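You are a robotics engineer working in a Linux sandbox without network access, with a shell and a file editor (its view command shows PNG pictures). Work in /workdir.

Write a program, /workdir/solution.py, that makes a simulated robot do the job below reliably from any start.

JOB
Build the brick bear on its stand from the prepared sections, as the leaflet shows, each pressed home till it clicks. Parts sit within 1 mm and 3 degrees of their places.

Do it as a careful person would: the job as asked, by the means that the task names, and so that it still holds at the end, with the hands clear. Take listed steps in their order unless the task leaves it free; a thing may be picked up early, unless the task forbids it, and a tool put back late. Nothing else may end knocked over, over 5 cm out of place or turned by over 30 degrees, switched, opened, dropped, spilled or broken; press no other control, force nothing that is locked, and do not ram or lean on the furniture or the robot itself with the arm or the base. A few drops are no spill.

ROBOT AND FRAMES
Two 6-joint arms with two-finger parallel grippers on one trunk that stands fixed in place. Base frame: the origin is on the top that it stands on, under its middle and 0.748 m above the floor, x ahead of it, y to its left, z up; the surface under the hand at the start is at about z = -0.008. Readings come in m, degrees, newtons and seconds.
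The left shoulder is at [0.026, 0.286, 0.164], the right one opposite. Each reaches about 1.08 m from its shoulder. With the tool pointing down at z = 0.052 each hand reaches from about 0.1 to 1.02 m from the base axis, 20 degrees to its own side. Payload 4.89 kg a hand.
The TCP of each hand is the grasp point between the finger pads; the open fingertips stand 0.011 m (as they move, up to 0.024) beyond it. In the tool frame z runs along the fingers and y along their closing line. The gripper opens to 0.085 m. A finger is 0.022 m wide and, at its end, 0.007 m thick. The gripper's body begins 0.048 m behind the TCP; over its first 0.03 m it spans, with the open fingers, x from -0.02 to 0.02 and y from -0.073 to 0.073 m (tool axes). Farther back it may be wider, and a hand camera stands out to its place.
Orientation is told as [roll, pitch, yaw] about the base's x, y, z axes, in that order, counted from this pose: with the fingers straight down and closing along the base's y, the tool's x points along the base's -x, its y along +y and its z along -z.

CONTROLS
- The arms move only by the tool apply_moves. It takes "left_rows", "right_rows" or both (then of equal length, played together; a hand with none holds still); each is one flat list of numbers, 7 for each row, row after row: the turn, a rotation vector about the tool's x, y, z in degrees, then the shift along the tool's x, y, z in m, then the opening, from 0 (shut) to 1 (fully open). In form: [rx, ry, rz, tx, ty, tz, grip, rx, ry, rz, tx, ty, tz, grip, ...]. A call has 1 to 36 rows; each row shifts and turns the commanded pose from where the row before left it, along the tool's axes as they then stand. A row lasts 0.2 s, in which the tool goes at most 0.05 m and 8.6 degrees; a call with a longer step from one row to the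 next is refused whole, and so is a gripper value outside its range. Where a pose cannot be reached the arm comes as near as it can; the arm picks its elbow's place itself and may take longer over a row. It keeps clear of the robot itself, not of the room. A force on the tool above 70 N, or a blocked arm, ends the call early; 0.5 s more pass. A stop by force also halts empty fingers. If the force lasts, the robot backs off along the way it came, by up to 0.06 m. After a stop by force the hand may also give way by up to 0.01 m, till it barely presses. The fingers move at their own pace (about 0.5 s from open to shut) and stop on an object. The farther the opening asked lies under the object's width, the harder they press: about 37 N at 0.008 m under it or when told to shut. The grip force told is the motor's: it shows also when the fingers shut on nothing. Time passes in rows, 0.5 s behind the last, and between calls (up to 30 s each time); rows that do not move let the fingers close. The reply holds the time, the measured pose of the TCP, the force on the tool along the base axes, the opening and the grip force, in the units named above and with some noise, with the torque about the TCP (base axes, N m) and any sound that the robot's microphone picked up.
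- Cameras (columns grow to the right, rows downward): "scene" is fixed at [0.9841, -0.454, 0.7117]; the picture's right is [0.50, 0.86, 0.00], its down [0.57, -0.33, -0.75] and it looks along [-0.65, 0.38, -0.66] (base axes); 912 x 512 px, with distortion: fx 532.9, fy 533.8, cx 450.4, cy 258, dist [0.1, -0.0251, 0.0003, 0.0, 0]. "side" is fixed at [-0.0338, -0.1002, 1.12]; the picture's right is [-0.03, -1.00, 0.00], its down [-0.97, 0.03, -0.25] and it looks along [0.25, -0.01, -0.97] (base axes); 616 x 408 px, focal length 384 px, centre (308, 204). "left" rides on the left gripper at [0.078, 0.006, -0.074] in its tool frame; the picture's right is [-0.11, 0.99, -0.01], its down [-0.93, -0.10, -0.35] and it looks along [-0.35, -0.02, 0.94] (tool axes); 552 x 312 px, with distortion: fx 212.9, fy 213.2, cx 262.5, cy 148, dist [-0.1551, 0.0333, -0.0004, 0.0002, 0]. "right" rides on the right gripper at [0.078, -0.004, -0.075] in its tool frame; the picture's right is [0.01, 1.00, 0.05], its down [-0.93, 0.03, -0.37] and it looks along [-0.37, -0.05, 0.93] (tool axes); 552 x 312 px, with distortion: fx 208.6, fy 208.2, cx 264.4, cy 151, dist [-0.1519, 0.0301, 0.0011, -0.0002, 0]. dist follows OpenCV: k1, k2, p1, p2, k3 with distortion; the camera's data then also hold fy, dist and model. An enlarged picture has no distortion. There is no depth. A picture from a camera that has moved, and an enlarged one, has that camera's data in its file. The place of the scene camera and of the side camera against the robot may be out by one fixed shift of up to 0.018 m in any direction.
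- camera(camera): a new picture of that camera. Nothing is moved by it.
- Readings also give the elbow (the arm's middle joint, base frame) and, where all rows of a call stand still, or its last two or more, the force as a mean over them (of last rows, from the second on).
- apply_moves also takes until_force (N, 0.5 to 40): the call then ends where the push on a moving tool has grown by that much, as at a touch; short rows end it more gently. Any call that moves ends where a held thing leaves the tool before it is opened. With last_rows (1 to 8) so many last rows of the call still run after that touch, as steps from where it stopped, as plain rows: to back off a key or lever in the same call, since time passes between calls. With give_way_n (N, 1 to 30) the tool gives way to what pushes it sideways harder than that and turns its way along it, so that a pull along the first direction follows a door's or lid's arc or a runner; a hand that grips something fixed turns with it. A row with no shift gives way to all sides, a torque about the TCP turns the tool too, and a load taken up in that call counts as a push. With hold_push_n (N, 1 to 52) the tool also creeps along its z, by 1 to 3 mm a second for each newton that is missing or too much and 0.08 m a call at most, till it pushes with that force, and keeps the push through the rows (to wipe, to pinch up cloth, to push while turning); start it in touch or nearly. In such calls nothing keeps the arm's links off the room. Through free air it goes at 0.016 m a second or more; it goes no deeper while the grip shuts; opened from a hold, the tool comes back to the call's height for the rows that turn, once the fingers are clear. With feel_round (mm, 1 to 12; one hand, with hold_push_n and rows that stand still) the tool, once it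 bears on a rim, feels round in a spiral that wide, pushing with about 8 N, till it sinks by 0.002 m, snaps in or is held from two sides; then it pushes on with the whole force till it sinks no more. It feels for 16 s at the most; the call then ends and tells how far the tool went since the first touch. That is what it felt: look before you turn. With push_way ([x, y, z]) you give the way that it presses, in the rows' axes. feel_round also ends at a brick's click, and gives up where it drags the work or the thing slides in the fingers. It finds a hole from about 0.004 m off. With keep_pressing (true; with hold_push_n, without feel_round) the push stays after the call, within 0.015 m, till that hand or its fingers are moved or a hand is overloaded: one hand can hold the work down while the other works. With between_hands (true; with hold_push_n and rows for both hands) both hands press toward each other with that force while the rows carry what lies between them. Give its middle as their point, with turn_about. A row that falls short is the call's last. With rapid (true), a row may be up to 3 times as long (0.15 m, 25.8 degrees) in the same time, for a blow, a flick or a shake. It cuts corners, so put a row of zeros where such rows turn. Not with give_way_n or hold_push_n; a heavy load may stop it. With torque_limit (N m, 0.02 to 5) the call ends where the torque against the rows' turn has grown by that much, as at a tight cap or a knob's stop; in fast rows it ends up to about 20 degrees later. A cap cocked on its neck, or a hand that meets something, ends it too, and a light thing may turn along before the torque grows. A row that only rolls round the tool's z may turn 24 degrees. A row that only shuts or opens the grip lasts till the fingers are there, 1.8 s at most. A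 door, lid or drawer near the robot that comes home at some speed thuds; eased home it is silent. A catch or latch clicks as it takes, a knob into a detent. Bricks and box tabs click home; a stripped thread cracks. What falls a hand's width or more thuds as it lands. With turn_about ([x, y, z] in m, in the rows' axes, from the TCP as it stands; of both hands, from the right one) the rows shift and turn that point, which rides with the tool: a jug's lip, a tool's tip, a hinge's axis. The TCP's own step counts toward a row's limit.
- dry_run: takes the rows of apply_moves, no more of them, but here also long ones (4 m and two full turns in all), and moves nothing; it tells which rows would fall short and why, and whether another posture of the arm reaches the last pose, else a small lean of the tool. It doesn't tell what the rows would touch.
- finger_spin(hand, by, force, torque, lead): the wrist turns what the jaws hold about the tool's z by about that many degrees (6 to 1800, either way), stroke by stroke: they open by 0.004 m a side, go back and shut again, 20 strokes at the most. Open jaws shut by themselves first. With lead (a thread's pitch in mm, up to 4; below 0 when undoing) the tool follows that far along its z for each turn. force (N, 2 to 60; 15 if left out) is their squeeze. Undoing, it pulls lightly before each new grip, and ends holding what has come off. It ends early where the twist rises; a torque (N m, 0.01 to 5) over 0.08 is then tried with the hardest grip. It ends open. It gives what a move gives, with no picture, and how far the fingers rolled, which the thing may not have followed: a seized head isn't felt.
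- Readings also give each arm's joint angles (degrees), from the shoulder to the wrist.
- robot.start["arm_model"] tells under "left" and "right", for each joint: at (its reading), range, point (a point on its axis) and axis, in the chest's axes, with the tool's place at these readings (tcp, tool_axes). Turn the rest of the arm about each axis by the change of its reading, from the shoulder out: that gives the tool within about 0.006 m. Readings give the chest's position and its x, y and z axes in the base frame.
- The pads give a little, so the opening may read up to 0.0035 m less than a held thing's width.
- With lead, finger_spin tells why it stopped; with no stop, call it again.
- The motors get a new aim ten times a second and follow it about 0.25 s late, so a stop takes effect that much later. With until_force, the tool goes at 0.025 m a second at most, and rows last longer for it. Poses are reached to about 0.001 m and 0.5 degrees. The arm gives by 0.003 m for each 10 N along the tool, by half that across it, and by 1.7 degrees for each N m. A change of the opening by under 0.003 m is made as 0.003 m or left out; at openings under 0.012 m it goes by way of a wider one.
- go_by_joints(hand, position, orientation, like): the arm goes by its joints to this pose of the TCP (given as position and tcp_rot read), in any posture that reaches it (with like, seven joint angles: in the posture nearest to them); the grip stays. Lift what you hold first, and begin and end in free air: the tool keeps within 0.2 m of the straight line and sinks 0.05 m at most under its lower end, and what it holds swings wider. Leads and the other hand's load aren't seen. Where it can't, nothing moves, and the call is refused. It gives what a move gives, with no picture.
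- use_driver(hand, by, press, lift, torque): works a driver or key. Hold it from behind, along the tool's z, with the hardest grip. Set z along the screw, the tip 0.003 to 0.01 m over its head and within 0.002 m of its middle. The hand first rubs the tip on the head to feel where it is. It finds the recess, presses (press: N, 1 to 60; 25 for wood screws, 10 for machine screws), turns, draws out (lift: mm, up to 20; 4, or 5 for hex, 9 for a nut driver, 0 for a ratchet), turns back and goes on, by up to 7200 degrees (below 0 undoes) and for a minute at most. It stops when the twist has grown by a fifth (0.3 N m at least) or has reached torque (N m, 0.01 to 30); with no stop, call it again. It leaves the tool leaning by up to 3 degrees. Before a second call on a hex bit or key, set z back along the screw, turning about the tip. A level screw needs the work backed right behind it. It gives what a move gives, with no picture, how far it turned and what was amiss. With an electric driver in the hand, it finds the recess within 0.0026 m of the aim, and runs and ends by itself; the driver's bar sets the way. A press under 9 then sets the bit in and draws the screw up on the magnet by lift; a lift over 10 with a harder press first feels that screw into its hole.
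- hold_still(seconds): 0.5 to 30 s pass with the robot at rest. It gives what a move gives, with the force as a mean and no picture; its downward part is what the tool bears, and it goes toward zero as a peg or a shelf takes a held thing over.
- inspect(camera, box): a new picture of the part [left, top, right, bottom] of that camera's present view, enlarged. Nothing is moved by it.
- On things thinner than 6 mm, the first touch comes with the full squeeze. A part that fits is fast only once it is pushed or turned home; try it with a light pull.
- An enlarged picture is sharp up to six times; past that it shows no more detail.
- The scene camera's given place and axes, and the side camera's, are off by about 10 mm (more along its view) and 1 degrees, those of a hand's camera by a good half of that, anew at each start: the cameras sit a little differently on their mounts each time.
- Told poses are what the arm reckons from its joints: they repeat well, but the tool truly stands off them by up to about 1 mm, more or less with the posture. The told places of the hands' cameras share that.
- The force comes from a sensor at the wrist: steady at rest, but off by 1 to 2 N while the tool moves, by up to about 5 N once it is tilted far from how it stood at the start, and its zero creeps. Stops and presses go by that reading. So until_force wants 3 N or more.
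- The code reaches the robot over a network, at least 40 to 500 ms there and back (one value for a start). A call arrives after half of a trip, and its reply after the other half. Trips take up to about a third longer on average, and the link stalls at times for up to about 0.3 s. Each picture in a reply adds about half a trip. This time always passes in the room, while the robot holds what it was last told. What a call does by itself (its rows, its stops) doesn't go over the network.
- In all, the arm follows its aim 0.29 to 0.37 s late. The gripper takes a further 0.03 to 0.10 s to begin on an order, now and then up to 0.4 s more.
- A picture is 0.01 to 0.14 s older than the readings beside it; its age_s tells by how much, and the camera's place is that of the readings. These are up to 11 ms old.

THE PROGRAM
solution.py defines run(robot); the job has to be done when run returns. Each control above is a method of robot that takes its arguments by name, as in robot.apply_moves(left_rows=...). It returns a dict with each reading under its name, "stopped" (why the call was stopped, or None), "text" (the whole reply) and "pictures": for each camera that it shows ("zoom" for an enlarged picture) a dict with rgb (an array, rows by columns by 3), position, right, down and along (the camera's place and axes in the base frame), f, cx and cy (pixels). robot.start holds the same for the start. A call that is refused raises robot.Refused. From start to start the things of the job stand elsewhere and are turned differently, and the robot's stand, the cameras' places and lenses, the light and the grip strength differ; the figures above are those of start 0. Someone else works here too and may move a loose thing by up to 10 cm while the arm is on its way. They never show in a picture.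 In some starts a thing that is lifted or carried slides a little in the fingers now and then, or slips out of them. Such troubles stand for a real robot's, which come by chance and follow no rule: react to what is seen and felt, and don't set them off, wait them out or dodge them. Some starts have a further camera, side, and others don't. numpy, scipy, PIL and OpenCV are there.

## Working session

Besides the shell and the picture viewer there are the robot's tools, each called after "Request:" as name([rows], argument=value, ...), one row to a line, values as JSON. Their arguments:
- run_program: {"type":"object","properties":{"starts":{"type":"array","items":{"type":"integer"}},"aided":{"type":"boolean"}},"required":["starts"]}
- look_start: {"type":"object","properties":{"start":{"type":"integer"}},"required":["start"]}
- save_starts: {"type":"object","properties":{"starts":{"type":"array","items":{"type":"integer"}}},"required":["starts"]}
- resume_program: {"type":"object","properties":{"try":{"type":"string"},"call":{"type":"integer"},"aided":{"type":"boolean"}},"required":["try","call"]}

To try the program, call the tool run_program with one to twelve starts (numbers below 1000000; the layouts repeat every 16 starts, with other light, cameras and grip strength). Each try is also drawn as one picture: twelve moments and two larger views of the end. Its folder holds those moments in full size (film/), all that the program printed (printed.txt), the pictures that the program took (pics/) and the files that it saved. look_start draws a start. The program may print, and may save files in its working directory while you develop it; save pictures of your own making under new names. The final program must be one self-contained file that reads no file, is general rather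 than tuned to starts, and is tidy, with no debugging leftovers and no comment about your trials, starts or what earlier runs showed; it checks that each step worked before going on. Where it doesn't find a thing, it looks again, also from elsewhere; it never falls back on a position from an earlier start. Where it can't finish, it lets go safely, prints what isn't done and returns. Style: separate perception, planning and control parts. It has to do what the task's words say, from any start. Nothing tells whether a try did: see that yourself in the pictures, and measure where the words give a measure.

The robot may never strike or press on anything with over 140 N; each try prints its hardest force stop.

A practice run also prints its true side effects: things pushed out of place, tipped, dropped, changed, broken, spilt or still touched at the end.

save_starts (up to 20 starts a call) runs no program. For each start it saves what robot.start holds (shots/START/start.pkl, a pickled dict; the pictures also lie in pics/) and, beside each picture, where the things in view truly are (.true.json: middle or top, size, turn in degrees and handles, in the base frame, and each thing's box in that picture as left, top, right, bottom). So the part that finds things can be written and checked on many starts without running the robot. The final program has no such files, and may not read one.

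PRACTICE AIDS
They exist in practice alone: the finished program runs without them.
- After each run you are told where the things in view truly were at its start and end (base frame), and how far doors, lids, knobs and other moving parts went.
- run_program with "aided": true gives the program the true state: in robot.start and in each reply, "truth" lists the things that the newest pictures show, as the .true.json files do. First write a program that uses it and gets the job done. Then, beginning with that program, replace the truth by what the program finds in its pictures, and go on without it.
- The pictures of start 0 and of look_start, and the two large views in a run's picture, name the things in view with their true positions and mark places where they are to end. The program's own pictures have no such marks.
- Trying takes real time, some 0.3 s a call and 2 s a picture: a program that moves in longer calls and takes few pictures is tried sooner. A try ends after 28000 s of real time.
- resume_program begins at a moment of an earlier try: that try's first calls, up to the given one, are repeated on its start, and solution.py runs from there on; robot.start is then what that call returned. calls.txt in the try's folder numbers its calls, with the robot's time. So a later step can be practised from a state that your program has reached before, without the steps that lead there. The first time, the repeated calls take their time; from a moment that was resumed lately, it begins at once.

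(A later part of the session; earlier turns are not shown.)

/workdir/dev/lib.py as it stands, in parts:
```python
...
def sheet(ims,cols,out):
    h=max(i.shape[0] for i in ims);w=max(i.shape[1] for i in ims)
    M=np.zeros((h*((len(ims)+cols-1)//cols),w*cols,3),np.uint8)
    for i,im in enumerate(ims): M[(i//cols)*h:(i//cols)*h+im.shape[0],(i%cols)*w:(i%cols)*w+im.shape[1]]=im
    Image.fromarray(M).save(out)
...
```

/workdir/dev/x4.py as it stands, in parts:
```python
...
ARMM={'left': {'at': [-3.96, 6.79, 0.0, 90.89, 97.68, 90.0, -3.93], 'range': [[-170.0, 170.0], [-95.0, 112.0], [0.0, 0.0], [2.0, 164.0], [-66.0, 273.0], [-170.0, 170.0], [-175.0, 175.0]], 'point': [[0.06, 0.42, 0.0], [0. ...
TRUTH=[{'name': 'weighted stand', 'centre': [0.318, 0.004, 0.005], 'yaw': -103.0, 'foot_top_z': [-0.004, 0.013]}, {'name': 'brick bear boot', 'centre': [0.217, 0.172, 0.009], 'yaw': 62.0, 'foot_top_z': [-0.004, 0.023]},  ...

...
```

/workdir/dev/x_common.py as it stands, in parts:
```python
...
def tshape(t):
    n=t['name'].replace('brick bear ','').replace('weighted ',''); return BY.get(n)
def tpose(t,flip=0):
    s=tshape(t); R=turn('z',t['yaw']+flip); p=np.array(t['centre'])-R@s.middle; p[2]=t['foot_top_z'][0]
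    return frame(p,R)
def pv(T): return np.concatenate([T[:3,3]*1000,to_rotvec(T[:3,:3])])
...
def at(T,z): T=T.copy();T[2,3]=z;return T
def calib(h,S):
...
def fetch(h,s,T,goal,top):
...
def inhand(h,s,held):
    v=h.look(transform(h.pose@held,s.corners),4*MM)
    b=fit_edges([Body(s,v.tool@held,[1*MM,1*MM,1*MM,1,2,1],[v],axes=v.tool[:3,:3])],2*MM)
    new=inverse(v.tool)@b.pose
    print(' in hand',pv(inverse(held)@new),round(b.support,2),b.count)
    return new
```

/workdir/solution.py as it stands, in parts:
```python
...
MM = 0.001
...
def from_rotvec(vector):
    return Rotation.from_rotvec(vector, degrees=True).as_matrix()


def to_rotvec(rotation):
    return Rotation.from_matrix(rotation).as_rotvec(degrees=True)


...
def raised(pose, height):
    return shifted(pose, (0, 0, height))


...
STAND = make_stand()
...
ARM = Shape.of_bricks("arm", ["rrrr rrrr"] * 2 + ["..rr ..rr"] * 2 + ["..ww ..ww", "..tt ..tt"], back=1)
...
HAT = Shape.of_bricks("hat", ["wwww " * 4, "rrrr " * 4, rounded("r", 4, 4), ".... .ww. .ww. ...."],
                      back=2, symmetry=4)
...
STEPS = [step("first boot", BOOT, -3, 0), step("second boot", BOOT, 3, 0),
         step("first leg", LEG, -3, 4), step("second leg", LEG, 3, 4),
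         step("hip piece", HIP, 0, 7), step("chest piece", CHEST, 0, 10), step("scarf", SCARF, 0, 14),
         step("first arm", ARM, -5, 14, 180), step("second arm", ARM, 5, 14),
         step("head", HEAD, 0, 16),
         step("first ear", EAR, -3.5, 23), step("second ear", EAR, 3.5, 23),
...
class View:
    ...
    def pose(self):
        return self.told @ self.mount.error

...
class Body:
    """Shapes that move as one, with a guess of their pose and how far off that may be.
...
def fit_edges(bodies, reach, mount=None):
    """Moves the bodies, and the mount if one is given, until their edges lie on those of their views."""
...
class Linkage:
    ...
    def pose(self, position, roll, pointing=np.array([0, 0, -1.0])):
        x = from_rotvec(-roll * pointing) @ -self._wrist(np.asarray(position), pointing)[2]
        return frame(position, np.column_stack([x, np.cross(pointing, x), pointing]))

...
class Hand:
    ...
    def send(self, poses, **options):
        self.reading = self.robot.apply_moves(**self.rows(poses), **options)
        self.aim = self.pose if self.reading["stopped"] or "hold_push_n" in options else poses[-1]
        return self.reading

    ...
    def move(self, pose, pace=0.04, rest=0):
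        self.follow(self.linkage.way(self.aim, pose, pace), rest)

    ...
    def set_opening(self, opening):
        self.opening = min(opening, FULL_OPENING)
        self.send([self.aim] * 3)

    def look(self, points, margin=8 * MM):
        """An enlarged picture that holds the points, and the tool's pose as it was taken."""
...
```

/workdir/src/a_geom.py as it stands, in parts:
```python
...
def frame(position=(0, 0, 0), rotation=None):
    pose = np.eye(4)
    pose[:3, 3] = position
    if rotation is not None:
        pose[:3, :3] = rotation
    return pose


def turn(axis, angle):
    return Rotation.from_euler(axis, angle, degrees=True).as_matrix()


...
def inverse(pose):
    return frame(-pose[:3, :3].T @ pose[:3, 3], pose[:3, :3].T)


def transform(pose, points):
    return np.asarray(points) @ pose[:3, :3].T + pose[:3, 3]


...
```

```bash
cd /workdir && python3 - <<'E'
exec(open('dev/lib.py').read())
for s in (7,1):
    D=pickle.load(open(f'runs/012_start{s}/data.pkl','rb'))
    P=D[0][1]; print(P[:3,:3]); last=None
    for tag,A,M,j,t in D[:64]:
        m=transform(inverse(P),M[:3,3])*1000
        if last is None or np.linalg.norm(m-last)>0.25: print(tag,transform(inverse(P),A[:3,3])[:2]*1000,m,m-last if last is not None else '',j)
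        last=m
E
```

```text
[[-0.39 -0.92  0.  ]
 [-0.92  0.39  0.  ]
 [ 0.    0.   -1.  ]]
stairx [-0.  0.] [-0.3 -0.2 -0.1]  [37.0, -5.7, 0.0, 109.7, 104.1, 90.1, -29.8]
stairx [-0.39 -0.92] [-0.16 -1.13  0.1 ] [ 0.15 -0.93  0.2 ] [36.8, -5.6, 0.0, 109.7, 104.1, 90.1, -29.9]
stairx [-0.55 -1.29] [-1.22 -1.33 -0.1 ] [-1.06 -0.2  -0.2 ] [36.9, -5.5, 0.0, 109.5, 104.1, 90.1, -29.8]
stairx [-0.79 -1.84] [-1.17 -2.22 -0.1 ] [ 0.05 -0.89  0.1 ] [36.8, -5.5, 0.0, 109.5, 104.1, 90.1, -29.9]
stairx [-1.26 -2.94] [-2.01 -3.17  0.  ] [-0.76 -0.76  0.1 ] [36.7, -5.3, 0.0, 109.4, 104.1, 90.1, -30.0]
stairx [-1.65 -3.86] [-1.98 -4.37  0.2 ] [ 0.03 -1.21  0.2 ] [36.6, -5.3, 0.0, 109.4, 104.1, 90.1, -30.1]
stairxb [-1.49 -3.49] [-2.31 -3.36  0.4 ] [-0.33  1.01  0.3 ] [36.7, -5.3, 0.0, 109.4, 104.2, 90.1, -30.0]
stairxb [-1.02 -2.39] [-1.25 -2.4   0.1 ] [ 1.06  0.96 -0.3 ] [36.8, -5.5, 0.0, 109.6, 104.1, 90.1, -30.0]
stairxb [-0.63 -1.47] [-1.18 -1.24  0.2 ] [0.06 1.17 0.1 ] [36.9, -5.5, 0.0, 109.6, 104.1, 90.1, -29.8]
stairxb [-0.31 -0.74] [-0.24 -0.55  0.4 ] [0.98 0.78 0.2 ] [36.9, -5.6, 0.0, 109.7, 104.1, 90.1, -29.8]
stairy [-0.18  0.08] [-0.6   0.37  0.3 ] [-0.33  1.01 -0.1 ] [37.0, -5.6, 0.0, 109.7, 104.1, 90.1, -29.7]
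stairy [-1.1   0.47] [-1.46  0.41  0.3 ] [-0.85  0.04  0.  ] [37.1, -5.5, 0.0, 109.6, 104.2, 90.1, -29.6]
stairy [-1.65  0.71] [-1.73  1.29 -0.3 ] [-0.28  0.88 -0.6 ] [37.2, -5.5, 0.0, 109.5, 104.1, 90.1, -29.5]
stairy [-2.02  0.87] [-2.75  0.96 -0.1 ] [-1.01 -0.33  0.2 ] [37.2, -5.4, 0.0, 109.4, 104.1, 90.1, -29.5]
[[-0.39 -0.92  0.  ]
 [-0.92  0.39  0.  ]
 [ 0.    0.   -1.  ]]
stairx [0. 0.] [-0.57  0.46  0.4 ]  [37.0, -5.6, 0.0, 109.6, 103.8, 90.0, -29.8]
stairx [-0.08 -0.18] [-0.6  -0.39  0.2 ] [-0.04 -0.85 -0.2 ] [36.9, -5.5, 0.0, 109.5, 103.8, 90.0, -29.9]
stairx [-0.47 -1.1 ] [-0.81 -1.39  0.2 ] [-0.25 -1.09  0.  ] [36.8, -5.4, 0.0, 109.5, 103.9, 90.0, -30.0]
stairx [-0.79 -1.84] [-1.22 -2.09  0.3 ] [-0.41 -0.7   0.1 ] [36.7, -5.4, 0.0, 109.4, 103.9, 90.0, -30.1]
stairx [-1.18 -2.76] [-2.14 -3.22  0.3 ] [-0.92 -1.13  0.  ] [36.7, -5.2, 0.0, 109.3, 103.9, 90.0, -30.1]
stairx [-1.57 -3.68] [-2.37 -3.77 -0.5 ] [-0.24 -0.55 -0.7 ] [36.6, -5.2, 0.0, 109.1, 103.8, 90.0, -30.2]
stairx [-1.81 -4.23] [-2.75 -4.92 -0.4 ] [-0.38 -1.14  0.1 ] [36.5, -5.1, 0.0, 109.1, 103.8, 90.0, -30.3]
stairxb [-1.65 -3.86] [-2.45 -3.96 -0.2 ] [0.3  0.96 0.2 ] [36.6, -5.2, 0.0, 109.1, 103.8, 90.0, -30.2]
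stairxb [-1.33 -3.13] [-2.28 -3.05 -0.3 ] [ 0.17  0.91 -0.1 ] [36.7, -5.2, 0.0, 109.2, 103.8, 90.0, -30.1]
stairxb [-1.02 -2.39] [-1.56 -2.38 -0.1 ] [0.76 0.76 0.2 ] [36.7, -5.4, 0.0, 109.3, 103.8, 90.0, -30.1]
stairxb [-0.71 -1.66] [-1.19 -1.77 -0.1 ] [0.37 0.6  0.  ] [36.8, -5.4, 0.0, 109.4, 103.8, 90.0, -30.0]
stairxb [-0.39 -0.92] [-1.05 -0.42 -0.1 ] [ 0.14  1.35 -0.1 ] [36.9, -5.5, 0.0, 109.5, 103.8, 90.0, -29.9]
stairxb [0. 0.] [-0.04 -0.09 -0.1 ] [1.01 0.33 0.  ] [36.9, -5.6, 0.0, 109.6, 103.8, 90.0, -29.9]
stairy [-0.55  0.24] [-1.13  0.16  0.2 ] [-1.09  0.25  0.3 ] [37.0, -5.5, 0.0, 109.5, 103.8, 90.0, -29.8]
stairy [-1.29  0.55] [-2.    0.42  0.2 ] [-0.87  0.26  0.1 ] [37.0, -5.3, 0.0, 109.3, 103.8, 90.0, -29.8]
stairy [-1.84  0.79] [-2.14  1.35  0.1 ] [-0.05  0.89 -0.1 ] [37.2, -5.4, 0.0, 109.4, 103.8, 90.0, -29.7]
stairy [-2.21  0.94] [-2.83  1.53  0.2 ] [-0.64  0.27  0.1 ] [37.2, -5.3, 0.0, 109.3, 103.9, 90.0, -29.6]
```

```bash
cd /workdir && python3 - <<'E'
exec(open('dev/lib.py').read())
D=[pickle.load(open(f'runs/012_start{s}/data.pkl','rb')) for s in(7,1)]
P=D[0][0][1]; F=frame(P[:3,3],turn('z',37))
for a,b in list(zip(*D))[64:116]:
    s=a[0].ljust(6)+str(transform(inverse(F),a[1][:3,3])*1000)
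    for tag,A,M,j,t in (a,b):
        s+=' | '+str(transform(inverse(F),M[:3,3])*1000)+str([j[i] for i in(0,1,3,4,5,6)])
    print(s)
E
```

```text
down3 [0. 0. 0.] | [0.34 0.62 0.2 ][37.0, -5.7, 109.7, 104.1, 90.1, -29.7] | [ 0.22  0.46 -0.3 ][36.9, -5.6, 109.6, 103.8, 90.0, -29.9]
down3 [ 0.16 -0.12 -3.  ] | [ 0.46  0.78 -3.2 ][37.0, -5.5, 110.0, 104.5, 90.1, -29.7] | [ 0.14  0.52 -2.6 ][36.9, -5.5, 109.9, 104.2, 90.0, -29.9]
down3 [ 0.32 -0.24 -6.  ] | [ 0.28  0.54 -6.1 ][37.0, -5.4, 110.4, 105.0, 90.1, -29.7] | [ 0.36  0.48 -5.8 ][36.9, -5.4, 110.2, 104.7, 90.0, -29.9]
down3 [ 0.48 -0.36 -9.  ] | [ 0.38  0.34 -9.  ][37.0, -5.3, 110.8, 105.5, 90.1, -29.7] | [ 0.2  0.1 -9. ][36.9, -5.2, 110.6, 105.2, 90.0, -29.9]
down3 [  0.64  -0.48 -12.  ] | [  1.08  -0.56 -11.6 ][36.9, -5.2, 111.0, 105.9, 90.1, -29.8] | [  0.86  -0.02 -11.9 ][36.9, -5.1, 110.9, 105.7, 90.0, -30.0]
down3 [  0.8  -0.6 -15. ] | [  0.78  -0.46 -14.8 ][36.9, -5.1, 111.4, 106.4, 90.1, -29.8] | [  0.94  -0.08 -15.1 ][36.9, -5.0, 111.3, 106.1, 90.0, -30.0]
down3 [  0.96  -0.72 -18.  ] | [  1.6  -0.2 -17.9][36.9, -4.8, 111.6, 106.9, 90.1, -29.8] | [  0.88  -0.16 -17.9 ][36.8, -4.8, 111.6, 106.6, 90.0, -30.0]
down3 [  1.12  -0.84 -21.  ] | [  1.82  -0.24 -21.2 ][36.9, -4.7, 112.0, 107.4, 90.1, -29.8] | [  1.42  -0.94 -21.2 ][36.7, -4.6, 111.9, 107.1, 90.0, -30.1]
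down3 [  1.28  -0.96 -24.  ] | [  1.78   0.04 -24.1 ][36.9, -4.5, 112.3, 107.9, 90.1, -29.8] | [  1.42  -0.94 -24.1 ][36.8, -4.5, 112.2, 107.6, 90.0, -30.1]
down3 [  1.44  -1.08 -27.  ] | [  1.78   0.04 -26.7 ][36.9, -4.4, 112.6, 108.2, 90.1, -29.8] | [  1.48  -0.86 -27.  ][36.8, -4.4, 112.6, 108.0, 90.0, -30.1]
down3 [  1.6  -1.2 -30. ] | [  2.3   -1.11 -29.6 ][36.8, -4.3, 112.9, 108.7, 90.1, -29.9] | [  2.28  -0.47 -30.1 ][36.8, -4.1, 112.8, 108.5, 90.0, -30.0]
down3 [  1.76  -1.32 -33.  ] | [  2.28  -0.97 -32.5 ][36.8, -4.1, 113.3, 109.2, 90.1, -29.9] | [  2.2  -0.4 -33.4][36.8, -4.0, 113.2, 109.0, 90.0, -30.0]
down3 [  1.92  -1.44 -36.  ] | [  2.08  -1.06 -35.7 ][36.8, -4.0, 113.6, 109.7, 90.1, -29.9] | [  2.84  -0.89 -35.9 ][36.7, -3.8, 113.4, 109.4, 90.0, -30.1]
down3 [  2.08  -1.56 -39.  ] | [  2.08  -1.06 -38.9 ][36.8, -3.8, 113.9, 110.2, 90.1, -29.9] | [  2.94  -1.09 -39.1 ][36.7, -3.6, 113.7, 109.9, 90.0, -30.1]
down3 [  2.24  -1.69 -42.  ] | [  1.94  -1.08 -41.7 ][36.8, -3.7, 114.3, 110.7, 90.1, -29.9] | [  2.72  -1.05 -42.2 ][36.7, -3.5, 114.1, 110.4, 90.0, -30.1]
down3 [  2.4   -1.81 -45.  ] | [  3.02  -1.15 -44.8 ][36.8, -3.4, 114.5, 111.2, 90.1, -29.9] | [  2.44  -1.09 -45.1 ][36.7, -3.3, 114.4, 110.9, 90.0, -30.1]
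same  [0. 0. 0.] | [ 0.5  0.5 -0.1][37.0, -5.6, 109.7, 104.1, 90.1, -29.7] | [ 1.2  0.6 -0.1][36.9, -5.5, 109.4, 103.8, 90.0, -29.9]
same  [0. 0. 0.] | [ 0.44  0.42 -0.3 ][37.0, -5.6, 109.7, 104.1, 90.1, -29.7] | [0.8 0.4 0.5][36.9, -5.5, 109.4, 103.7, 90.0, -29.9]
same  [0. 0. 0.] | [ 0.64  0.52 -0.1 ][37.0, -5.6, 109.7, 104.1, 90.1, -29.7] | [0.76 0.68 0.7 ][37.0, -5.5, 109.4, 103.7, 90.0, -29.8]
same  [0. 0. 0.] | [ 0.36 -0.02  0.4 ][36.9, -5.7, 109.6, 104.0, 90.1, -29.8] | [0.48 0.64 0.1 ][37.0, -5.5, 109.5, 103.8, 90.0, -29.9]
same  [0. 0. 0.] | [0.48 0.14 0.  ][37.0, -5.7, 109.7, 104.1, 90.1, -29.7] | [0.48 0.64 0.2 ][37.0, -5.5, 109.5, 103.8, 90.0, -29.8]
same  [0. 0. 0.] | [0.32 0.26 0.1 ][37.0, -5.7, 109.7, 104.1, 90.1, -29.8] | [ 0.76  0.68 -0.4 ][37.0, -5.5, 109.5, 103.8, 90.0, -29.8]
same  [0. 0. 0.] | [ 1.08  0.44 -0.1 ][37.0, -5.6, 109.6, 104.1, 90.1, -29.7] | [ 0.54  0.72 -0.1 ][37.0, -5.5, 109.5, 103.8, 90.0, -29.8]
same  [0. 0. 0.] | [ 0.32  0.76 -0.2 ][37.0, -5.7, 109.7, 104.1, 90.1, -29.7] | [0.7 0.6 0.5][36.9, -5.5, 109.4, 103.7, 90.0, -29.9]
same  [0. 0. 0.] | [ 0.26  0.18 -0.4 ][37.0, -5.6, 109.7, 104.2, 90.1, -29.7] | [0.4 0.7 0.1][37.0, -5.6, 109.5, 103.8, 90.0, -29.9]
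same  [0. 0. 0.] | [0.26 0.18 0.5 ][36.9, -5.7, 109.6, 104.0, 90.1, -29.8] | [ 0.34  0.12 -0.1 ][36.9, -5.5, 109.5, 103.8, 90.0, -29.9]
same  [0. 0. 0.] | [0.42 0.06 0.3 ][37.0, -5.7, 109.6, 104.0, 90.1, -29.8] | [0.72 0.46 0.  ][36.9, -5.5, 109.5, 103.8, 90.0, -29.9]
same  [0. 0. 0.] | [0.4 0.7 0.2][37.0, -5.6, 109.7, 104.1, 90.1, -29.7] | [ 0.84  0.12 -0.2 ][36.9, -5.5, 109.5, 103.8, 90.0, -29.9]
above [0. 0. 0.] | [0.54 0.72 0.4 ][37.0, -5.6, 109.6, 104.1, 90.1, -29.7] | [0.68 0.24 0.6 ][36.9, -5.5, 109.4, 103.7, 90.0, -29.9]
above [ 0.08 -0.06  0.  ] | [0.68 0.74 0.5 ][37.0, -5.6, 109.6, 104.0, 90.1, -29.7] | [0.74 0.32 0.2 ][36.9, -5.5, 109.5, 103.8, 90.0, -29.9]
above [ 0.16 -0.12  0.  ] | [0.68 0.74 0.7 ][37.0, -5.6, 109.6, 104.0, 90.1, -29.7] | [0.74 0.32 0.3 ][36.9, -5.5, 109.4, 103.8, 90.0, -29.9]
above [ 0.24 -0.18  0.  ] | [0.82 0.76 0.7 ][37.0, -5.6, 109.5, 104.0, 90.1, -29.7] | [0.74 0.32 0.3 ][36.9, -5.5, 109.4, 103.8, 90.0, -29.9]
above [ 0.32 -0.24  0.  ] | [0.9 0.7 0.2][37.0, -5.6, 109.6, 104.1, 90.1, -29.7] | [0.82 0.26 0.4 ][36.9, -5.5, 109.4, 103.8, 90.0, -29.9]
above [ 0.4 -0.3  0. ] | [ 0.32 -0.24  0.1 ][36.9, -5.7, 109.7, 104.1, 90.1, -29.8] | [0.82 0.26 0.2 ][36.9, -5.5, 109.4, 103.8, 90.0, -29.9]
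above [ 0.48 -0.36  0.  ] | [0.84 0.12 0.2 ][37.0, -5.6, 109.6, 104.1, 90.1, -29.8] | [0.82 0.26 0.3 ][36.9, -5.5, 109.4, 103.8, 90.0, -29.9]
above [ 0.56 -0.42  0.  ] | [0.98 0.14 0.2 ][37.0, -5.6, 109.6, 104.1, 90.1, -29.8] | [0.96 0.28 0.2 ][36.9, -5.5, 109.4, 103.8, 90.0, -29.9]
above [ 0.64 -0.48  0.  ] | [ 0.92  0.06 -0.1 ][37.0, -5.6, 109.6, 104.1, 90.1, -29.8] | [0.96 0.28 0.3 ][36.9, -5.5, 109.4, 103.8, 90.0, -29.9]
above [ 0.72 -0.54  0.  ] | [ 1.06  0.08 -0.2 ][37.0, -5.5, 109.6, 104.1, 90.1, -29.8] | [ 1.48 -0.36  0.3 ][36.8, -5.4, 109.4, 103.8, 90.0, -30.0]
above [ 0.8 -0.6  0. ] | [1.06 0.08 0.4 ][37.0, -5.6, 109.5, 104.0, 90.1, -29.8] | [ 1.54 -0.28  0.2 ][36.8, -5.4, 109.4, 103.8, 90.0, -30.0]
above [ 0.88 -0.66  0.  ] | [ 0.66 -0.12  0.4 ][36.9, -5.6, 109.6, 104.0, 90.1, -29.8] | [ 1.42 -0.44  0.2 ][36.8, -5.4, 109.4, 103.8, 90.0, -30.0]
above [ 0.96 -0.72  0.  ] | [ 0.66 -0.12  0.3 ][36.9, -5.6, 109.6, 104.0, 90.1, -29.8] | [ 1.56 -0.42  0.1 ][36.8, -5.4, 109.4, 103.8, 90.0, -30.0]
above [ 1.04 -0.78  0.  ] | [ 1.08 -1.06  0.4 ][36.8, -5.6, 109.6, 104.0, 90.1, -29.9] | [ 1.28 -0.46  0.3 ][36.8, -5.5, 109.4, 103.8, 90.0, -30.0]
above [ 1.12 -0.84  0.  ] | [ 1.1 -1.2  0.4][36.8, -5.6, 109.6, 104.0, 90.1, -29.9] | [ 1.36 -0.52  0.3 ][36.8, -5.5, 109.4, 103.8, 90.0, -30.0]
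above [ 1.2 -0.9  0. ] | [ 1.16 -1.12  0.1 ][36.8, -5.6, 109.6, 104.1, 90.1, -29.9] | [ 1.36 -0.52  0.2 ][36.8, -5.5, 109.4, 103.8, 90.0, -30.0]
above [ 1.28 -0.96  0.  ] | [ 1.24 -1.18  0.1 ][36.8, -5.6, 109.6, 104.1, 90.1, -29.9] | [ 1.42 -0.44  0.3 ][36.8, -5.4, 109.4, 103.8, 90.0, -30.0]
above [ 1.36 -1.02  0.  ] | [ 1.16 -1.12  0.3 ][36.8, -5.6, 109.6, 104.1, 90.1, -29.9] | [ 1.5 -0.5  0.2][36.8, -5.4, 109.4, 103.8, 90.0, -30.0]
above [ 1.44 -1.08  0.  ] | [ 1.16 -1.12  0.5 ][36.8, -5.6, 109.6, 104.0, 90.1, -29.9] | [ 1.36 -0.52  0.1 ][36.8, -5.5, 109.4, 103.8, 90.0, -30.0]
above [ 1.52 -1.14  0.  ] | [ 1.24 -1.18  0.5 ][36.8, -5.6, 109.6, 104.0, 90.1, -29.9] | [ 1.7 -0.9  0.3][36.8, -5.4, 109.4, 103.8, 90.0, -30.0]
above [ 1.6 -1.2  0. ] | [ 1.24 -1.18  0.5 ][36.8, -5.6, 109.6, 104.0, 90.1, -29.9] | [ 1.7 -0.9  0. ][36.8, -5.4, 109.4, 103.8, 90.0, -30.0]
above [ 1.68 -1.26  0.  ] | [ 1.24 -1.18  0.5 ][36.8, -5.6, 109.6, 104.0, 90.1, -29.9] | [ 1.26 -1.32  0.8 ][36.7, -5.6, 109.4, 103.7, 90.0, -30.1]
above [ 1.76 -1.32  0.  ] | [ 1.24 -1.18  0.6 ][36.8, -5.6, 109.5, 104.0, 90.1, -29.9] | [ 1.64 -0.98  0.5 ][36.7, -5.5, 109.4, 103.8, 90.0, -30.1]
above [ 1.84 -1.38  0.  ] | [ 1.72 -1.54  0.  ][36.8, -5.6, 109.6, 104.1, 90.1, -30.0] | [ 1.64 -0.98  0.4 ][36.7, -5.5, 109.4, 103.8, 90.0, -30.1]
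```

```bash
cd /workdir && cat > dev/x5.py <<'E'
def run(robot):
    h=Hand(robot,'right'); rng=np.random.default_rng(1); D=[]
    h.move(at(h.aim,.35)); P=h.linkage.pose([.33,-.05,.25],55); h.move(at(P,.35)); h.move(P,rest=3)
    def rec(tag):
        D.append((tag,h.aim.copy(),h.pose.copy(),h.reading['right_joint angles'],h.reading['time'],h.force,h.reading.get('right_mean force')))
    for tag,n,opt in (('plain',160,{}),('give',60,dict(give_way_n=20))):
        p=np.zeros(3)
        for k in range(n):
            p=0.9*p+np.append(rng.normal(size=2)*.45,0)
            h.send([P@frame(p*MM)]*3,**opt); rec(tag)
    pickle.dump(D,open('data.pkl','wb'))
E
cat src/*.py dev/x_common.py dev/x5.py > solution.py
```

```text
(no output)
```

Request:
run_program(starts=[7], aided=true)

```text
start 7: the program ran to its end; ended at 292 s after 223 calls; force stops 0; side effects: none; picture: runs/013_start7/film.png
truly, at the start (base frame, m): weighted stand middle [0.318, 0.004, 0.005], turned -103.0 degrees; brick bear boot middle [0.217, 0.172, 0.009], turned 62.0 degrees; brick bear boot middle [0.393, 0.238, 0.009], turned 8.0 degrees; brick bear leg middle [0.338, 0.352, 0.006], turned -145.0 degrees; brick bear leg middle [0.438, -0.152, 0.006], turned -23.0 degrees; brick bear hip piece middle [0.309, -0.29, 0.006], turned -47.0 degrees; brick bear chest piece middle [0.503, 0.141, 0.009], turned -67.0 degrees; brick bear scarf middle [0.251, -0.138, 0.003], turned 43.0 degrees; brick bear arm middle [0.256, 0.449, 0.015], turned -103.0 degrees; brick bear arm middle [0.281, 0.169, 0.015], turned 144.0 degrees; brick bear head middle [0.44, -0.036, 0.019], turned 125.0 degrees; brick bear ear middle [0.429, 0.082, 0.005], turned -3.0 degrees; brick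 bear ear middle [0.514, -0.276, 0.005], turned 21.0 degrees; brick bear hat middle [0.347, -0.178, 0.009], turned -81.0 degrees; leaflet middle [0.656, -0.01, 0.125], turned -93.0 degrees
truly, at the end (base frame, m): weighted stand middle [0.318, 0.004, 0.005], turned -103.0 degrees; brick bear boot middle [0.217, 0.172, 0.009], turned 62.0 degrees; brick bear boot middle [0.393, 0.238, 0.009], turned 8.0 degrees; brick bear leg middle [0.338, 0.352, 0.006], turned -145.0 degrees; brick bear leg middle [0.438, -0.152, 0.006], turned -23.0 degrees; brick bear hip piece middle [0.309, -0.29, 0.006], turned -47.0 degrees; brick bear chest piece middle [0.503, 0.141, 0.009], turned -67.0 degrees; brick bear scarf middle [0.251, -0.138, 0.003], turned 43.0 degrees; brick bear arm middle [0.256, 0.449, 0.015], turned -103.0 degrees; brick bear arm middle [0.281, 0.169, 0.015], turned 144.0 degrees; brick bear head middle [0.44, -0.036, 0.019], turned 125.0 degrees; brick bear ear middle [0.429, 0.082, 0.005], turned -3.0 degrees; brick bear ear middle [0.514, -0.276, 0.005], turned 21.0 degrees; brick bear hat middle [0.347, -0.178, 0.009], turned -81.0 degrees; leaflet middle [0.656, -0.01, 0.125], turned -93.0 degrees
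```

```bash
cd /workdir && cat > dev/t_q.py <<'E'
exec(open('dev/lib.py').read())
D=pickle.load(open(f'runs/013_start7/data.pkl','rb'))
P=D[0][1]; ims=[]
def plot(pts,k=100):
    im=np.full((400,400,3),255,np.uint8)
    for g in(-1,0,1): cv2.line(im,(200+g*k,0),(200+g*k,400),(200,200,200));cv2.line(im,(0,200+g*k),(400,200+g*k),(200,200,200))
    for p in pts: cv2.circle(im,(int(200+p[0]*k),int(200-p[1]*k)),2,(255,0,0),-1)
    return im
for tag in('plain','give'):
    A=np.array([transform(inverse(P),d[1][:3,3])*1000 for d in D if d[0]==tag]);M=np.array([transform(inverse(P),d[2][:3,3])*1000 for d in D if d[0]==tag])
    F=np.array([np.array(d[6])@P[:3,:3] for d in D if d[0]==tag])
    dM=M[1:]-M[:-1]; e=A[1:]-M[:-1]
    ims+=[plot(dM),plot(M,60),plot(np.c_[e[:,0],dM[:,0]]),plot(np.c_[e[:,1],dM[:,1]])]
    print(tag,(M-A).mean(0),(M-A).std(0),F.std(0),np.corrcoef(np.c_[M-A,F].T)[:3,3:])
sheet(ims,4,'pics/a.png')
E
python3 dev/t_q.py
```

```text
plain [-0.19 -0.79 -0.08] [0.34 0.37 0.3 ] [0.33 0.4  0.38] [[-0.11  0.09  0.14]
 [ 0.07 -0.15  0.15]
 [-0.02 -0.06 -0.04]]
give [ 0.23 -0.76  0.03] [0.36 0.36 0.21] [0.33 0.29 0.41] [[ 0.05  0.13  0.02]
 [-0.3   0.1   0.35]
 [ 0.42 -0.   -0.32]]
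```

View /workdir/pics/a.png

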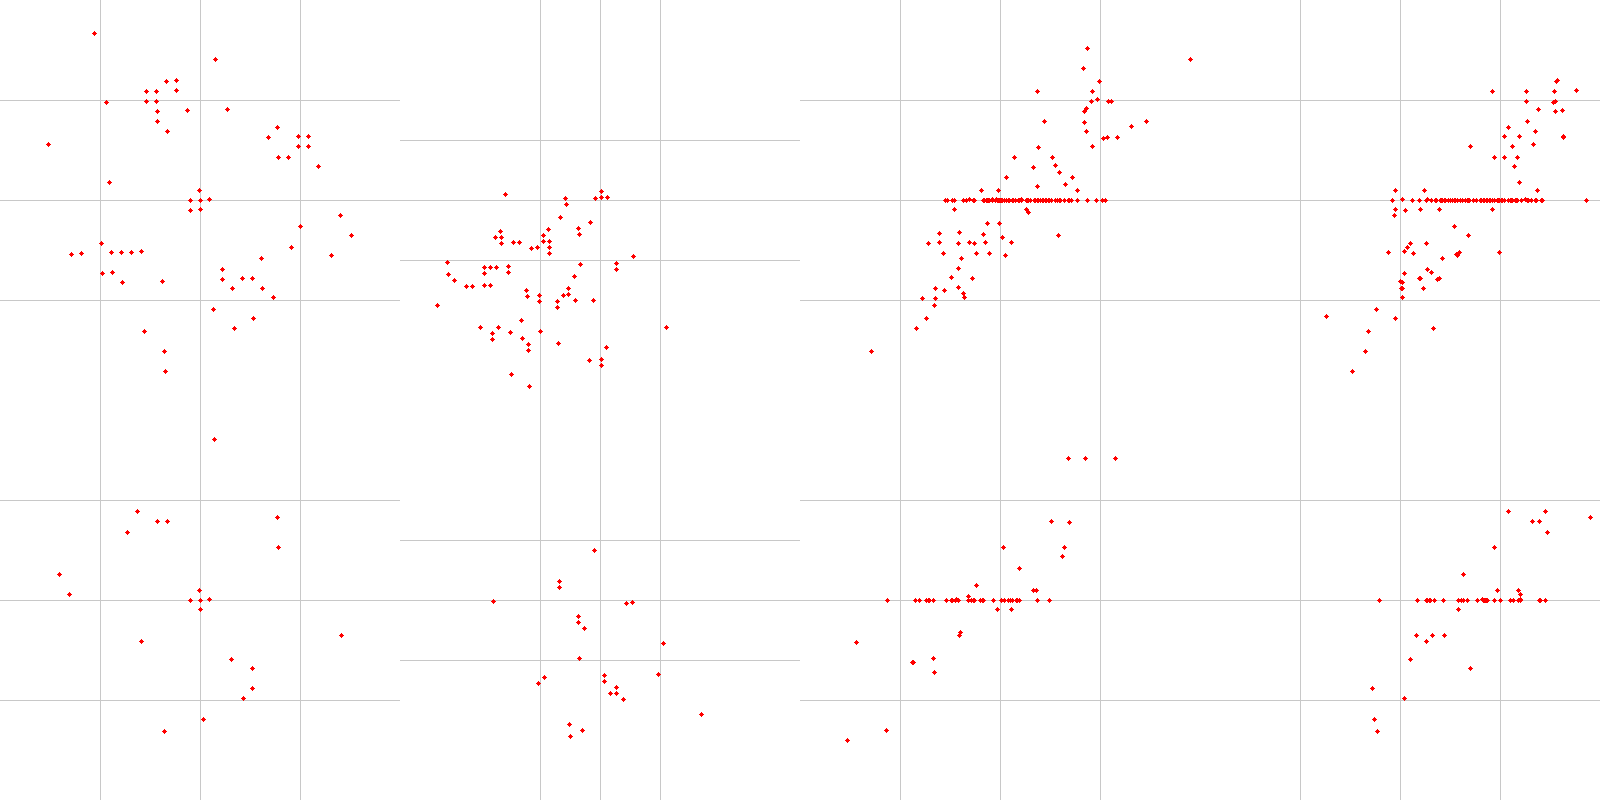

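```bash
cd /workdir && grep -o "'heard': '[^']*'" runs/010_start7/log.txt | tr '\n' ' '; python3 - <<'E'
exec(open('dev/lib.py').read())
D=pickle.load(open(f'runs/013_start7/data.pkl','rb'))[:160]
P=frame(D[0][1][:3,3],turn('z',np.degrees(np.arctan2(0.2615,-0.4916))))
A=np.array([transform(inverse(P),d[1][:3,3])*1000 for d in D]);M=np.array([transform(inverse(P),d[2][:3,3])*1000 for d in D])
off=(M-A).mean(0);print(off)
A=A+off
for i in range(1,110):
    d=M[i]-M[i-1]
    e=A[i]-M[i-1]
    if np.linalg.norm(d)>.2 or np.abs(e[:2]).max()>.55: print(i,'cmd',A[i,:2],'err',e[:2],'step',d,'at',M[i])
E
```

```text
'heard': 'click' 'heard': 'click' 'heard': 'click' 'heard': 'click' 'heard': 'pop, pop, click, click, pop, click' 'heard': 'click, click' 'heard': 'pop, pop, click, click' [-0.59 -0.55  0.08]
1 cmd [-1.2  -0.75] err [-0.87 -0.16] step [0.09 0.05 0.  ] at [-0.24 -0.54  0.  ]
2 cmd [-1.19 -0.31] err [-0.95  0.24] step [-0.86  0.56  0.  ] at [-1.1   0.02  0.  ]
4 cmd [-0.77 -0.28] err [ 0.33 -0.29] step [1.21 0.08 0.  ] at [0.1  0.09 0.  ]
5 cmd [-0.57 -0.2 ] err [-0.68 -0.3 ] step [-0.04 -0.14  0.  ] at [ 0.06 -0.04  0.  ]
6 cmd [-0.5  -0.59] err [-0.56 -0.55] step [-0.05  0.09  0.  ] at [0.02 0.05 0.  ]
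7 cmd [-0.19 -0.68] err [-0.21 -0.72] step [0.09 0.05 0.  ] at [0.1  0.09 0.  ]
8 cmd [-0.38 -0.75] err [-0.48 -0.84] step [-0.09 -0.05  0.  ] at [0.02 0.05 0.  ]
9 cmd [-0.35 -1.12] err [-0.36 -1.17] step [-0.02 -1.03 -0.2 ] at [-0.   -0.98 -0.2 ]
11 cmd [-0.43 -0.4 ] err [-0.43  0.59] step [-0.03  1.12  0.  ] at [-0.03  0.13 -0.2 ]
12 cmd [-0.6  -1.92] err [-0.57 -2.06] step [ 0.02 -2.37  0.  ] at [-0.02 -2.24 -0.2 ]
13 cmd [-0.75 -1.98] err [-0.74  0.25] step [-0.05  0.09  0.1 ] at [-0.06 -2.15 -0.1 ]
14 cmd [-0.72 -1.74] err [-0.66  0.41] step [0. 0. 0.] at [-0.06 -2.15 -0.1 ]
15 cmd [-1.64 -1.07] err [-1.58  1.07] step [-0.83  1.14  0.  ] at [-0.9  -1.01 -0.1 ]
17 cmd [-0.58 -0.36] err [0.32 0.65] step [0.65 0.69 0.  ] at [-0.24 -0.32 -0.2 ]
18 cmd [-1.13 -0.98] err [-0.89 -0.66] step [-0.87 -1.14  0.2 ] at [-1.11 -1.46  0.  ]
19 cmd [-1.1  -0.88] err [0.01 0.58] step [0. 0. 0.] at [-1.11 -1.46  0.  ]
26 cmd [-1.81 -0.96] err [-0.7   0.49] step [0. 0. 0.] at [-1.11 -1.46  0.  ]
27 cmd [-2.33 -0.85] err [-1.22  0.61] step [-1.21  0.15 -0.2 ] at [-2.32 -1.31 -0.2 ]
28 cmd [-2.39 -0.5 ] err [-0.07  0.81] step [-0.08  1.21 -0.1 ] at [-2.4 -0.1 -0.3]
29 cmd [-2.08 -1.1 ] err [ 0.32 -0.99] step [ 0.17 -1.38  0.  ] at [-2.23 -1.49 -0.3 ]
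34 cmd [-1.16 -1.78] err [ 1.07 -0.3 ] step [1.2 0.3 0. ] at [-1.03 -1.19 -0.3 ]
41 cmd [-1.4  -2.03] err [-0.37 -0.84] step [-0.15 -1.21 -0.1 ] at [-1.17 -2.4  -0.4 ]
42 cmd [-1.27 -1.42] err [-0.1   0.98] step [0.06 1.16 1.1 ] at [-1.11 -1.24  0.7 ]
47 cmd [-2.2  -1.01] err [-1.09  0.23] step [-1.29 -0.12 -0.2 ] at [-2.41 -1.36  0.5 ]
49 cmd [-1.45 -1.51] err [ 0.96 -0.15] step [ 1.16  0.16 -0.1 ] at [-1.25 -1.19  0.4 ]
51 cmd [-0.61 -1.34] err [ 0.64 -0.14] step [1.07 0.12 0.  ] at [-0.18 -1.08  0.4 ]
52 cmd [-0.76 -0.73] err [-0.58  0.35] step [0. 0. 0.] at [-0.18 -1.08  0.4 ]
53 cmd [-1.16 -1.43] err [-0.98 -0.35] step [-1.02 -0.43  0.  ] at [-1.2  -1.51  0.4 ]
54 cmd [-1.56 -0.71] err [-0.37  0.79] step [0. 0. 0.] at [-1.2  -1.51  0.4 ]
56 cmd [-0.86 -0.84] err [0.34 0.67] step [0. 0. 0.] at [-1.2  -1.51  0.4 ]
57 cmd [-0.86 -0.83] err [0.34 0.68] step [0. 0. 0.] at [-1.2  -1.51  0.4 ]
58 cmd [-0.51 -1.  ] err [0.69 0.5 ] step [0.84 0.33 0.  ] at [-0.36 -1.17  0.4 ]
60 cmd [-1.07 -0.95] err [-0.71  0.22] step [-0.71 -0.15  0.  ] at [-1.07 -1.32  0.3 ]
61 cmd [-0.25 -1.77] err [ 0.82 -0.45] step [ 0.89  0.02 -0.1 ] at [-0.17 -1.3   0.2 ]
62 cmd [-1.27 -0.91] err [-1.1   0.39] step [-1.08  0.11  0.2 ] at [-1.25 -1.19  0.4 ]
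65 cmd [-0.46 -1.6 ] err [ 0.79 -0.41] step [ 1.21  0.08 -0.2 ] at [-0.04 -1.12  0.2 ]
67 cmd [-0.64 -1.81] err [-0.6  -0.69] step [0. 0. 0.] at [-0.04 -1.12  0.2 ]
68 cmd [-0.96 -2.05] err [-0.92 -0.93] step [-1.31 -1.15  0.  ] at [-1.36 -2.27  0.2 ]
70 cmd [-0.52 -2.15] err [0.84 0.12] step [ 1.15  0.39 -0.2 ] at [-0.2  -1.88  0.1 ]
72 cmd [-0.86 -1.83] err [-0.57  0.1 ] step [-1.29 -0.35 -0.1 ] at [-1.58 -2.28  0.  ]
73 cmd [-0.64 -1.73] err [0.94 0.55] step [0. 0. 0.] at [-1.58 -2.28  0.  ]
75 cmd [-1.56 -1.51] err [-0.07  0.72] step [0.24 1.04 0.1 ] at [-1.25 -1.19  0.1 ]
76 cmd [-1.6  -2.06] err [-0.35 -0.86] step [-0.16 -0.76  0.  ] at [-1.41 -1.96  0.1 ]
77 cmd [-0.8  -1.73] err [0.61 0.23] step [0. 0. 0.] at [-1.41 -1.96  0.1 ]
78 cmd [-0.48 -2.07] err [ 0.93 -0.11] step [ 1.31 -0.32  0.  ] at [-0.1  -2.28  0.1 ]
79 cmd [-0.04 -2.78] err [ 0.07 -0.5 ] step [-0.07 -0.94 -0.3 ] at [-0.17 -3.22 -0.2 ]
80 cmd [-0.41 -2.29] err [-0.24  0.93] step [ 0.06  1.16 -0.1 ] at [-0.11 -2.06 -0.3 ]
83 cmd [-0.61 -0.87] err [-0.5   1.19] step [-0.02  0.89  0.1 ] at [-0.13 -1.17 -0.2 ]
88 cmd [-0.24 -1.93] err [-0.11 -0.76] step [-0.2  -1.12  0.1 ] at [-0.33 -2.29 -0.2 ]
89 cmd [ 0.07 -1.28] err [0.4  1.01] step [ 0.2  0.9 -0.1] at [-0.13 -1.39 -0.3 ]
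91 cmd [ 1.19 -0.72] err [1.31 0.67] step [0.98 0.07 0.3 ] at [ 0.86 -1.32 -0.1 ]
92 cmd [ 0.34 -0.64] err [-0.51  0.68] step [0. 0. 0.] at [ 0.86 -1.32 -0.1 ]
96 cmd [-0.32 -1.54] err [-1.18 -0.22] step [-1.14 -1.06 -0.3 ] at [-0.28 -2.38 -0.4 ]
97 cmd [-1.02 -1.82] err [-0.73  0.56] step [-0.81  0.25 -0.1 ] at [-1.09 -2.13 -0.5 ]
98 cmd [-1.18 -1.25] err [-0.09  0.88] step [-0.3  1.2  1.1] at [-1.39 -0.93  0.6 ]
99 cmd [-1.68 -1.24] err [-0.29 -0.31] step [-0.8 -0.2 -0.1] at [-2.19 -1.13  0.5 ]
100 cmd [-1.22 -0.03] err [0.97 1.09] step [1.14 0.83 0.  ] at [-1.05 -0.29  0.5 ]
102 cmd [-0.66 -0.76] err [ 0.48 -0.42] step [-0.11 -0.85 -0.2 ] at [-1.25 -1.19  0.3 ]
103 cmd [ 0.34 -0.85] err [1.59 0.35] step [0.98 0.07 0.2 ] at [-0.27 -1.12  0.5 ]
104 cmd [ 0.32 -1.29] err [ 0.59 -0.17] step [0. 0. 0.] at [-0.27 -1.12  0.5 ]
107 cmd [-0.86 -1.65] err [-0.6  -0.53] step [-0.52 -0.73 -0.1 ] at [-0.79 -1.85  0.4 ]
```

```bash
cd /workdir
cat > dev/x6.py <<'E'
def log(*a): builtins.print(*a,file=open('log.txt','a'))
import builtins
print=log
def err(h,held,goal): return pv(inverse(goal)@h.pose@held)
def hover(h,held,goal,z,n=6):
    Q=raised(goal,z); A=Q.copy(); best=9
    h.move(A@inverse(held),0.01,rest=1)
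    for k in range(n):
        now=h.pose@held
        e=Q[:3,3]-now[:3,3]; e[2]=0; w=to_rotvec(Q[:3,:3]@now[:3,:3].T); d=np.linalg.norm(e)*1000
        log('   hover',err(h,held,goal))
        if (d<0.35 or (k>=2 and d<best+0.1)) and np.abs(w).max()<0.45: return
        best=min(best,d)
        A=frame(A[:3,3]+e,from_rotvec(np.where(np.abs(w)>0.3,w,0))@A[:3,:3])
        h.send([A@inverse(held)]*2)
def state(h,held,goal,f0,t0):
    r=h.reading
    return err(h,held,goal),(np.array(r.get(h.side+'_mean force',h.force))-f0)@goal[:3,:3],(np.array(r[h.side+'_ft_torque'])-t0)@goal[:3,:3],r.get('heard','')
def run(robot):
    L,Rr=Hand(robot,'left'),Hand(robot,'right')
    TT=[(tshape(t),tpose(t)) for t in TRUTH if tshape(t) and t['centre'][1]<0.4]
    zt=[t for t in robot.start['truth'] if tshape(t)][0]['foot_top_z'][0]
    TT=[(s,at(T,zt)) for s,T in TT]
    for h,y in ((L,.75),(Rr,-.3)):
        h.move(at(h.aim,.35)); h.move(h.linkage.pose([.4,y,.35],0))
    L.move(L.linkage.pose([-.1,.85,.35],0))
    h=Rr
    S=calib(h,TT[0][1])
    members=[(STAND,np.eye(4))]
    for st in STEPS[:8]+STEPS[9:]:
        i=[k for k,(s,T) in enumerate(TT) if s is st.shape][0]; s,T=TT.pop(i)
        top=S[2,3]+max(p[2,3]+m.high[2] for m,p in members)
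        held=fetch(h,s,T,S@st.place,max(top+0.06,0.1))
        P=S@st.place@inverse(held)
        up=top-(S@st.place)[2,3]
        h.move(at(h.aim,max(P[2,3]+up+0.03,0.12)))
        V=raised(P,up+0.02)@frame([-0.05,0,0])
        h.move(at(V,h.aim[2,3]));h.move(V,rest=3)
        held=inhand(h,s,held)
        mem=[(m,p) for m,p in members if p[2,3]+m.high[2]>st.place[2,3]-0.015]
        v=h.look(np.vstack([transform(S@p,m.corners) for m,p in mem])); v.screens.append((s.boxes+[[-MM],[2*MM]],v.tool@held))
        b=fit_edges([Body(mem,S,[2*MM,2*MM,.5*MM,.1,.1,2],[v],pivot=st.place[:3,3])],2*MM); print(' bear',pv(inverse(S@st.place)@b.pose@st.place),round(b.support,2),b.count,h.reading['time'])
        goal=b.pose@st.place
        pickle.dump(dict(S=S,goal=goal,held=held,mount=h.mount.error,aim=h.aim,t=h.reading['time']),open(st.name.replace(' ','_')+'.pkl','wb'))
        h.move(raised(goal,up+0.02)@inverse(held),0.02)
        if s is ARM:
            h.move(goal@frame([2*MM,0,up+0.01])@inverse(held),0.02); h.move(goal@frame([2*MM,0,4*MM])@inverse(held),0.01,rest=3)
        f0,t0=h.force,np.array(h.reading[h.side+'_ft_torque'])
        hover(h,held,goal,(23 if s is HAT else 4)*MM)
        h.send([h.aim]*3)
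        if s is not ARM: f0,t0=np.array(h.reading[h.side+'_mean force']),np.array(h.reading[h.side+'_ft_torque'])
        for k in range(40):
            h.send([raised(h.aim,-1*MM)]*5); e,f,t,heard=state(h,held,goal,f0,t0); print('   down',e,f,t,heard)
            if ('click' in heard and e[2]<0.9) or f[2]>28 or (f[2]>6 and e[2]>8): break
        if 'click' not in heard: print('FAILED'); return
        h.send([raised(h.aim,max(f[2]-4,0)/2.7*MM)]*5); print('   ease',*state(h,held,goal,f0,t0))
        h.set_opening(h.width+8*MM); print('   open',*state(h,held,goal,f0,t0))
        h.move(raised(h.aim,0.06),0.02,rest=3); print('   lift',h.reading.get('heard'))
        v=h.look(transform(S@st.place,s.corners),15*MM)
        v.screens+=[(m.boxes,b.pose@p) for m,p in members]
        c=fit_edges([Body(s,b.pose@st.place,[2*MM,2*MM,2*MM,2,2,2],[v])],2*MM); print('  placed',pv(inverse(b.pose@st.place)@c.pose),round(c.support,2))
        members.append((s,st.place))
E
grep '^TRUTH=' dev/x4.py > dev/truth7.py; grep '^ARMM=' dev/x4.py >> dev/truth7.py
cat src/*.py dev/x_common.py dev/truth7.py dev/x6.py > solution.py; python3 -c "import solution"
```

```text
(no output)
```

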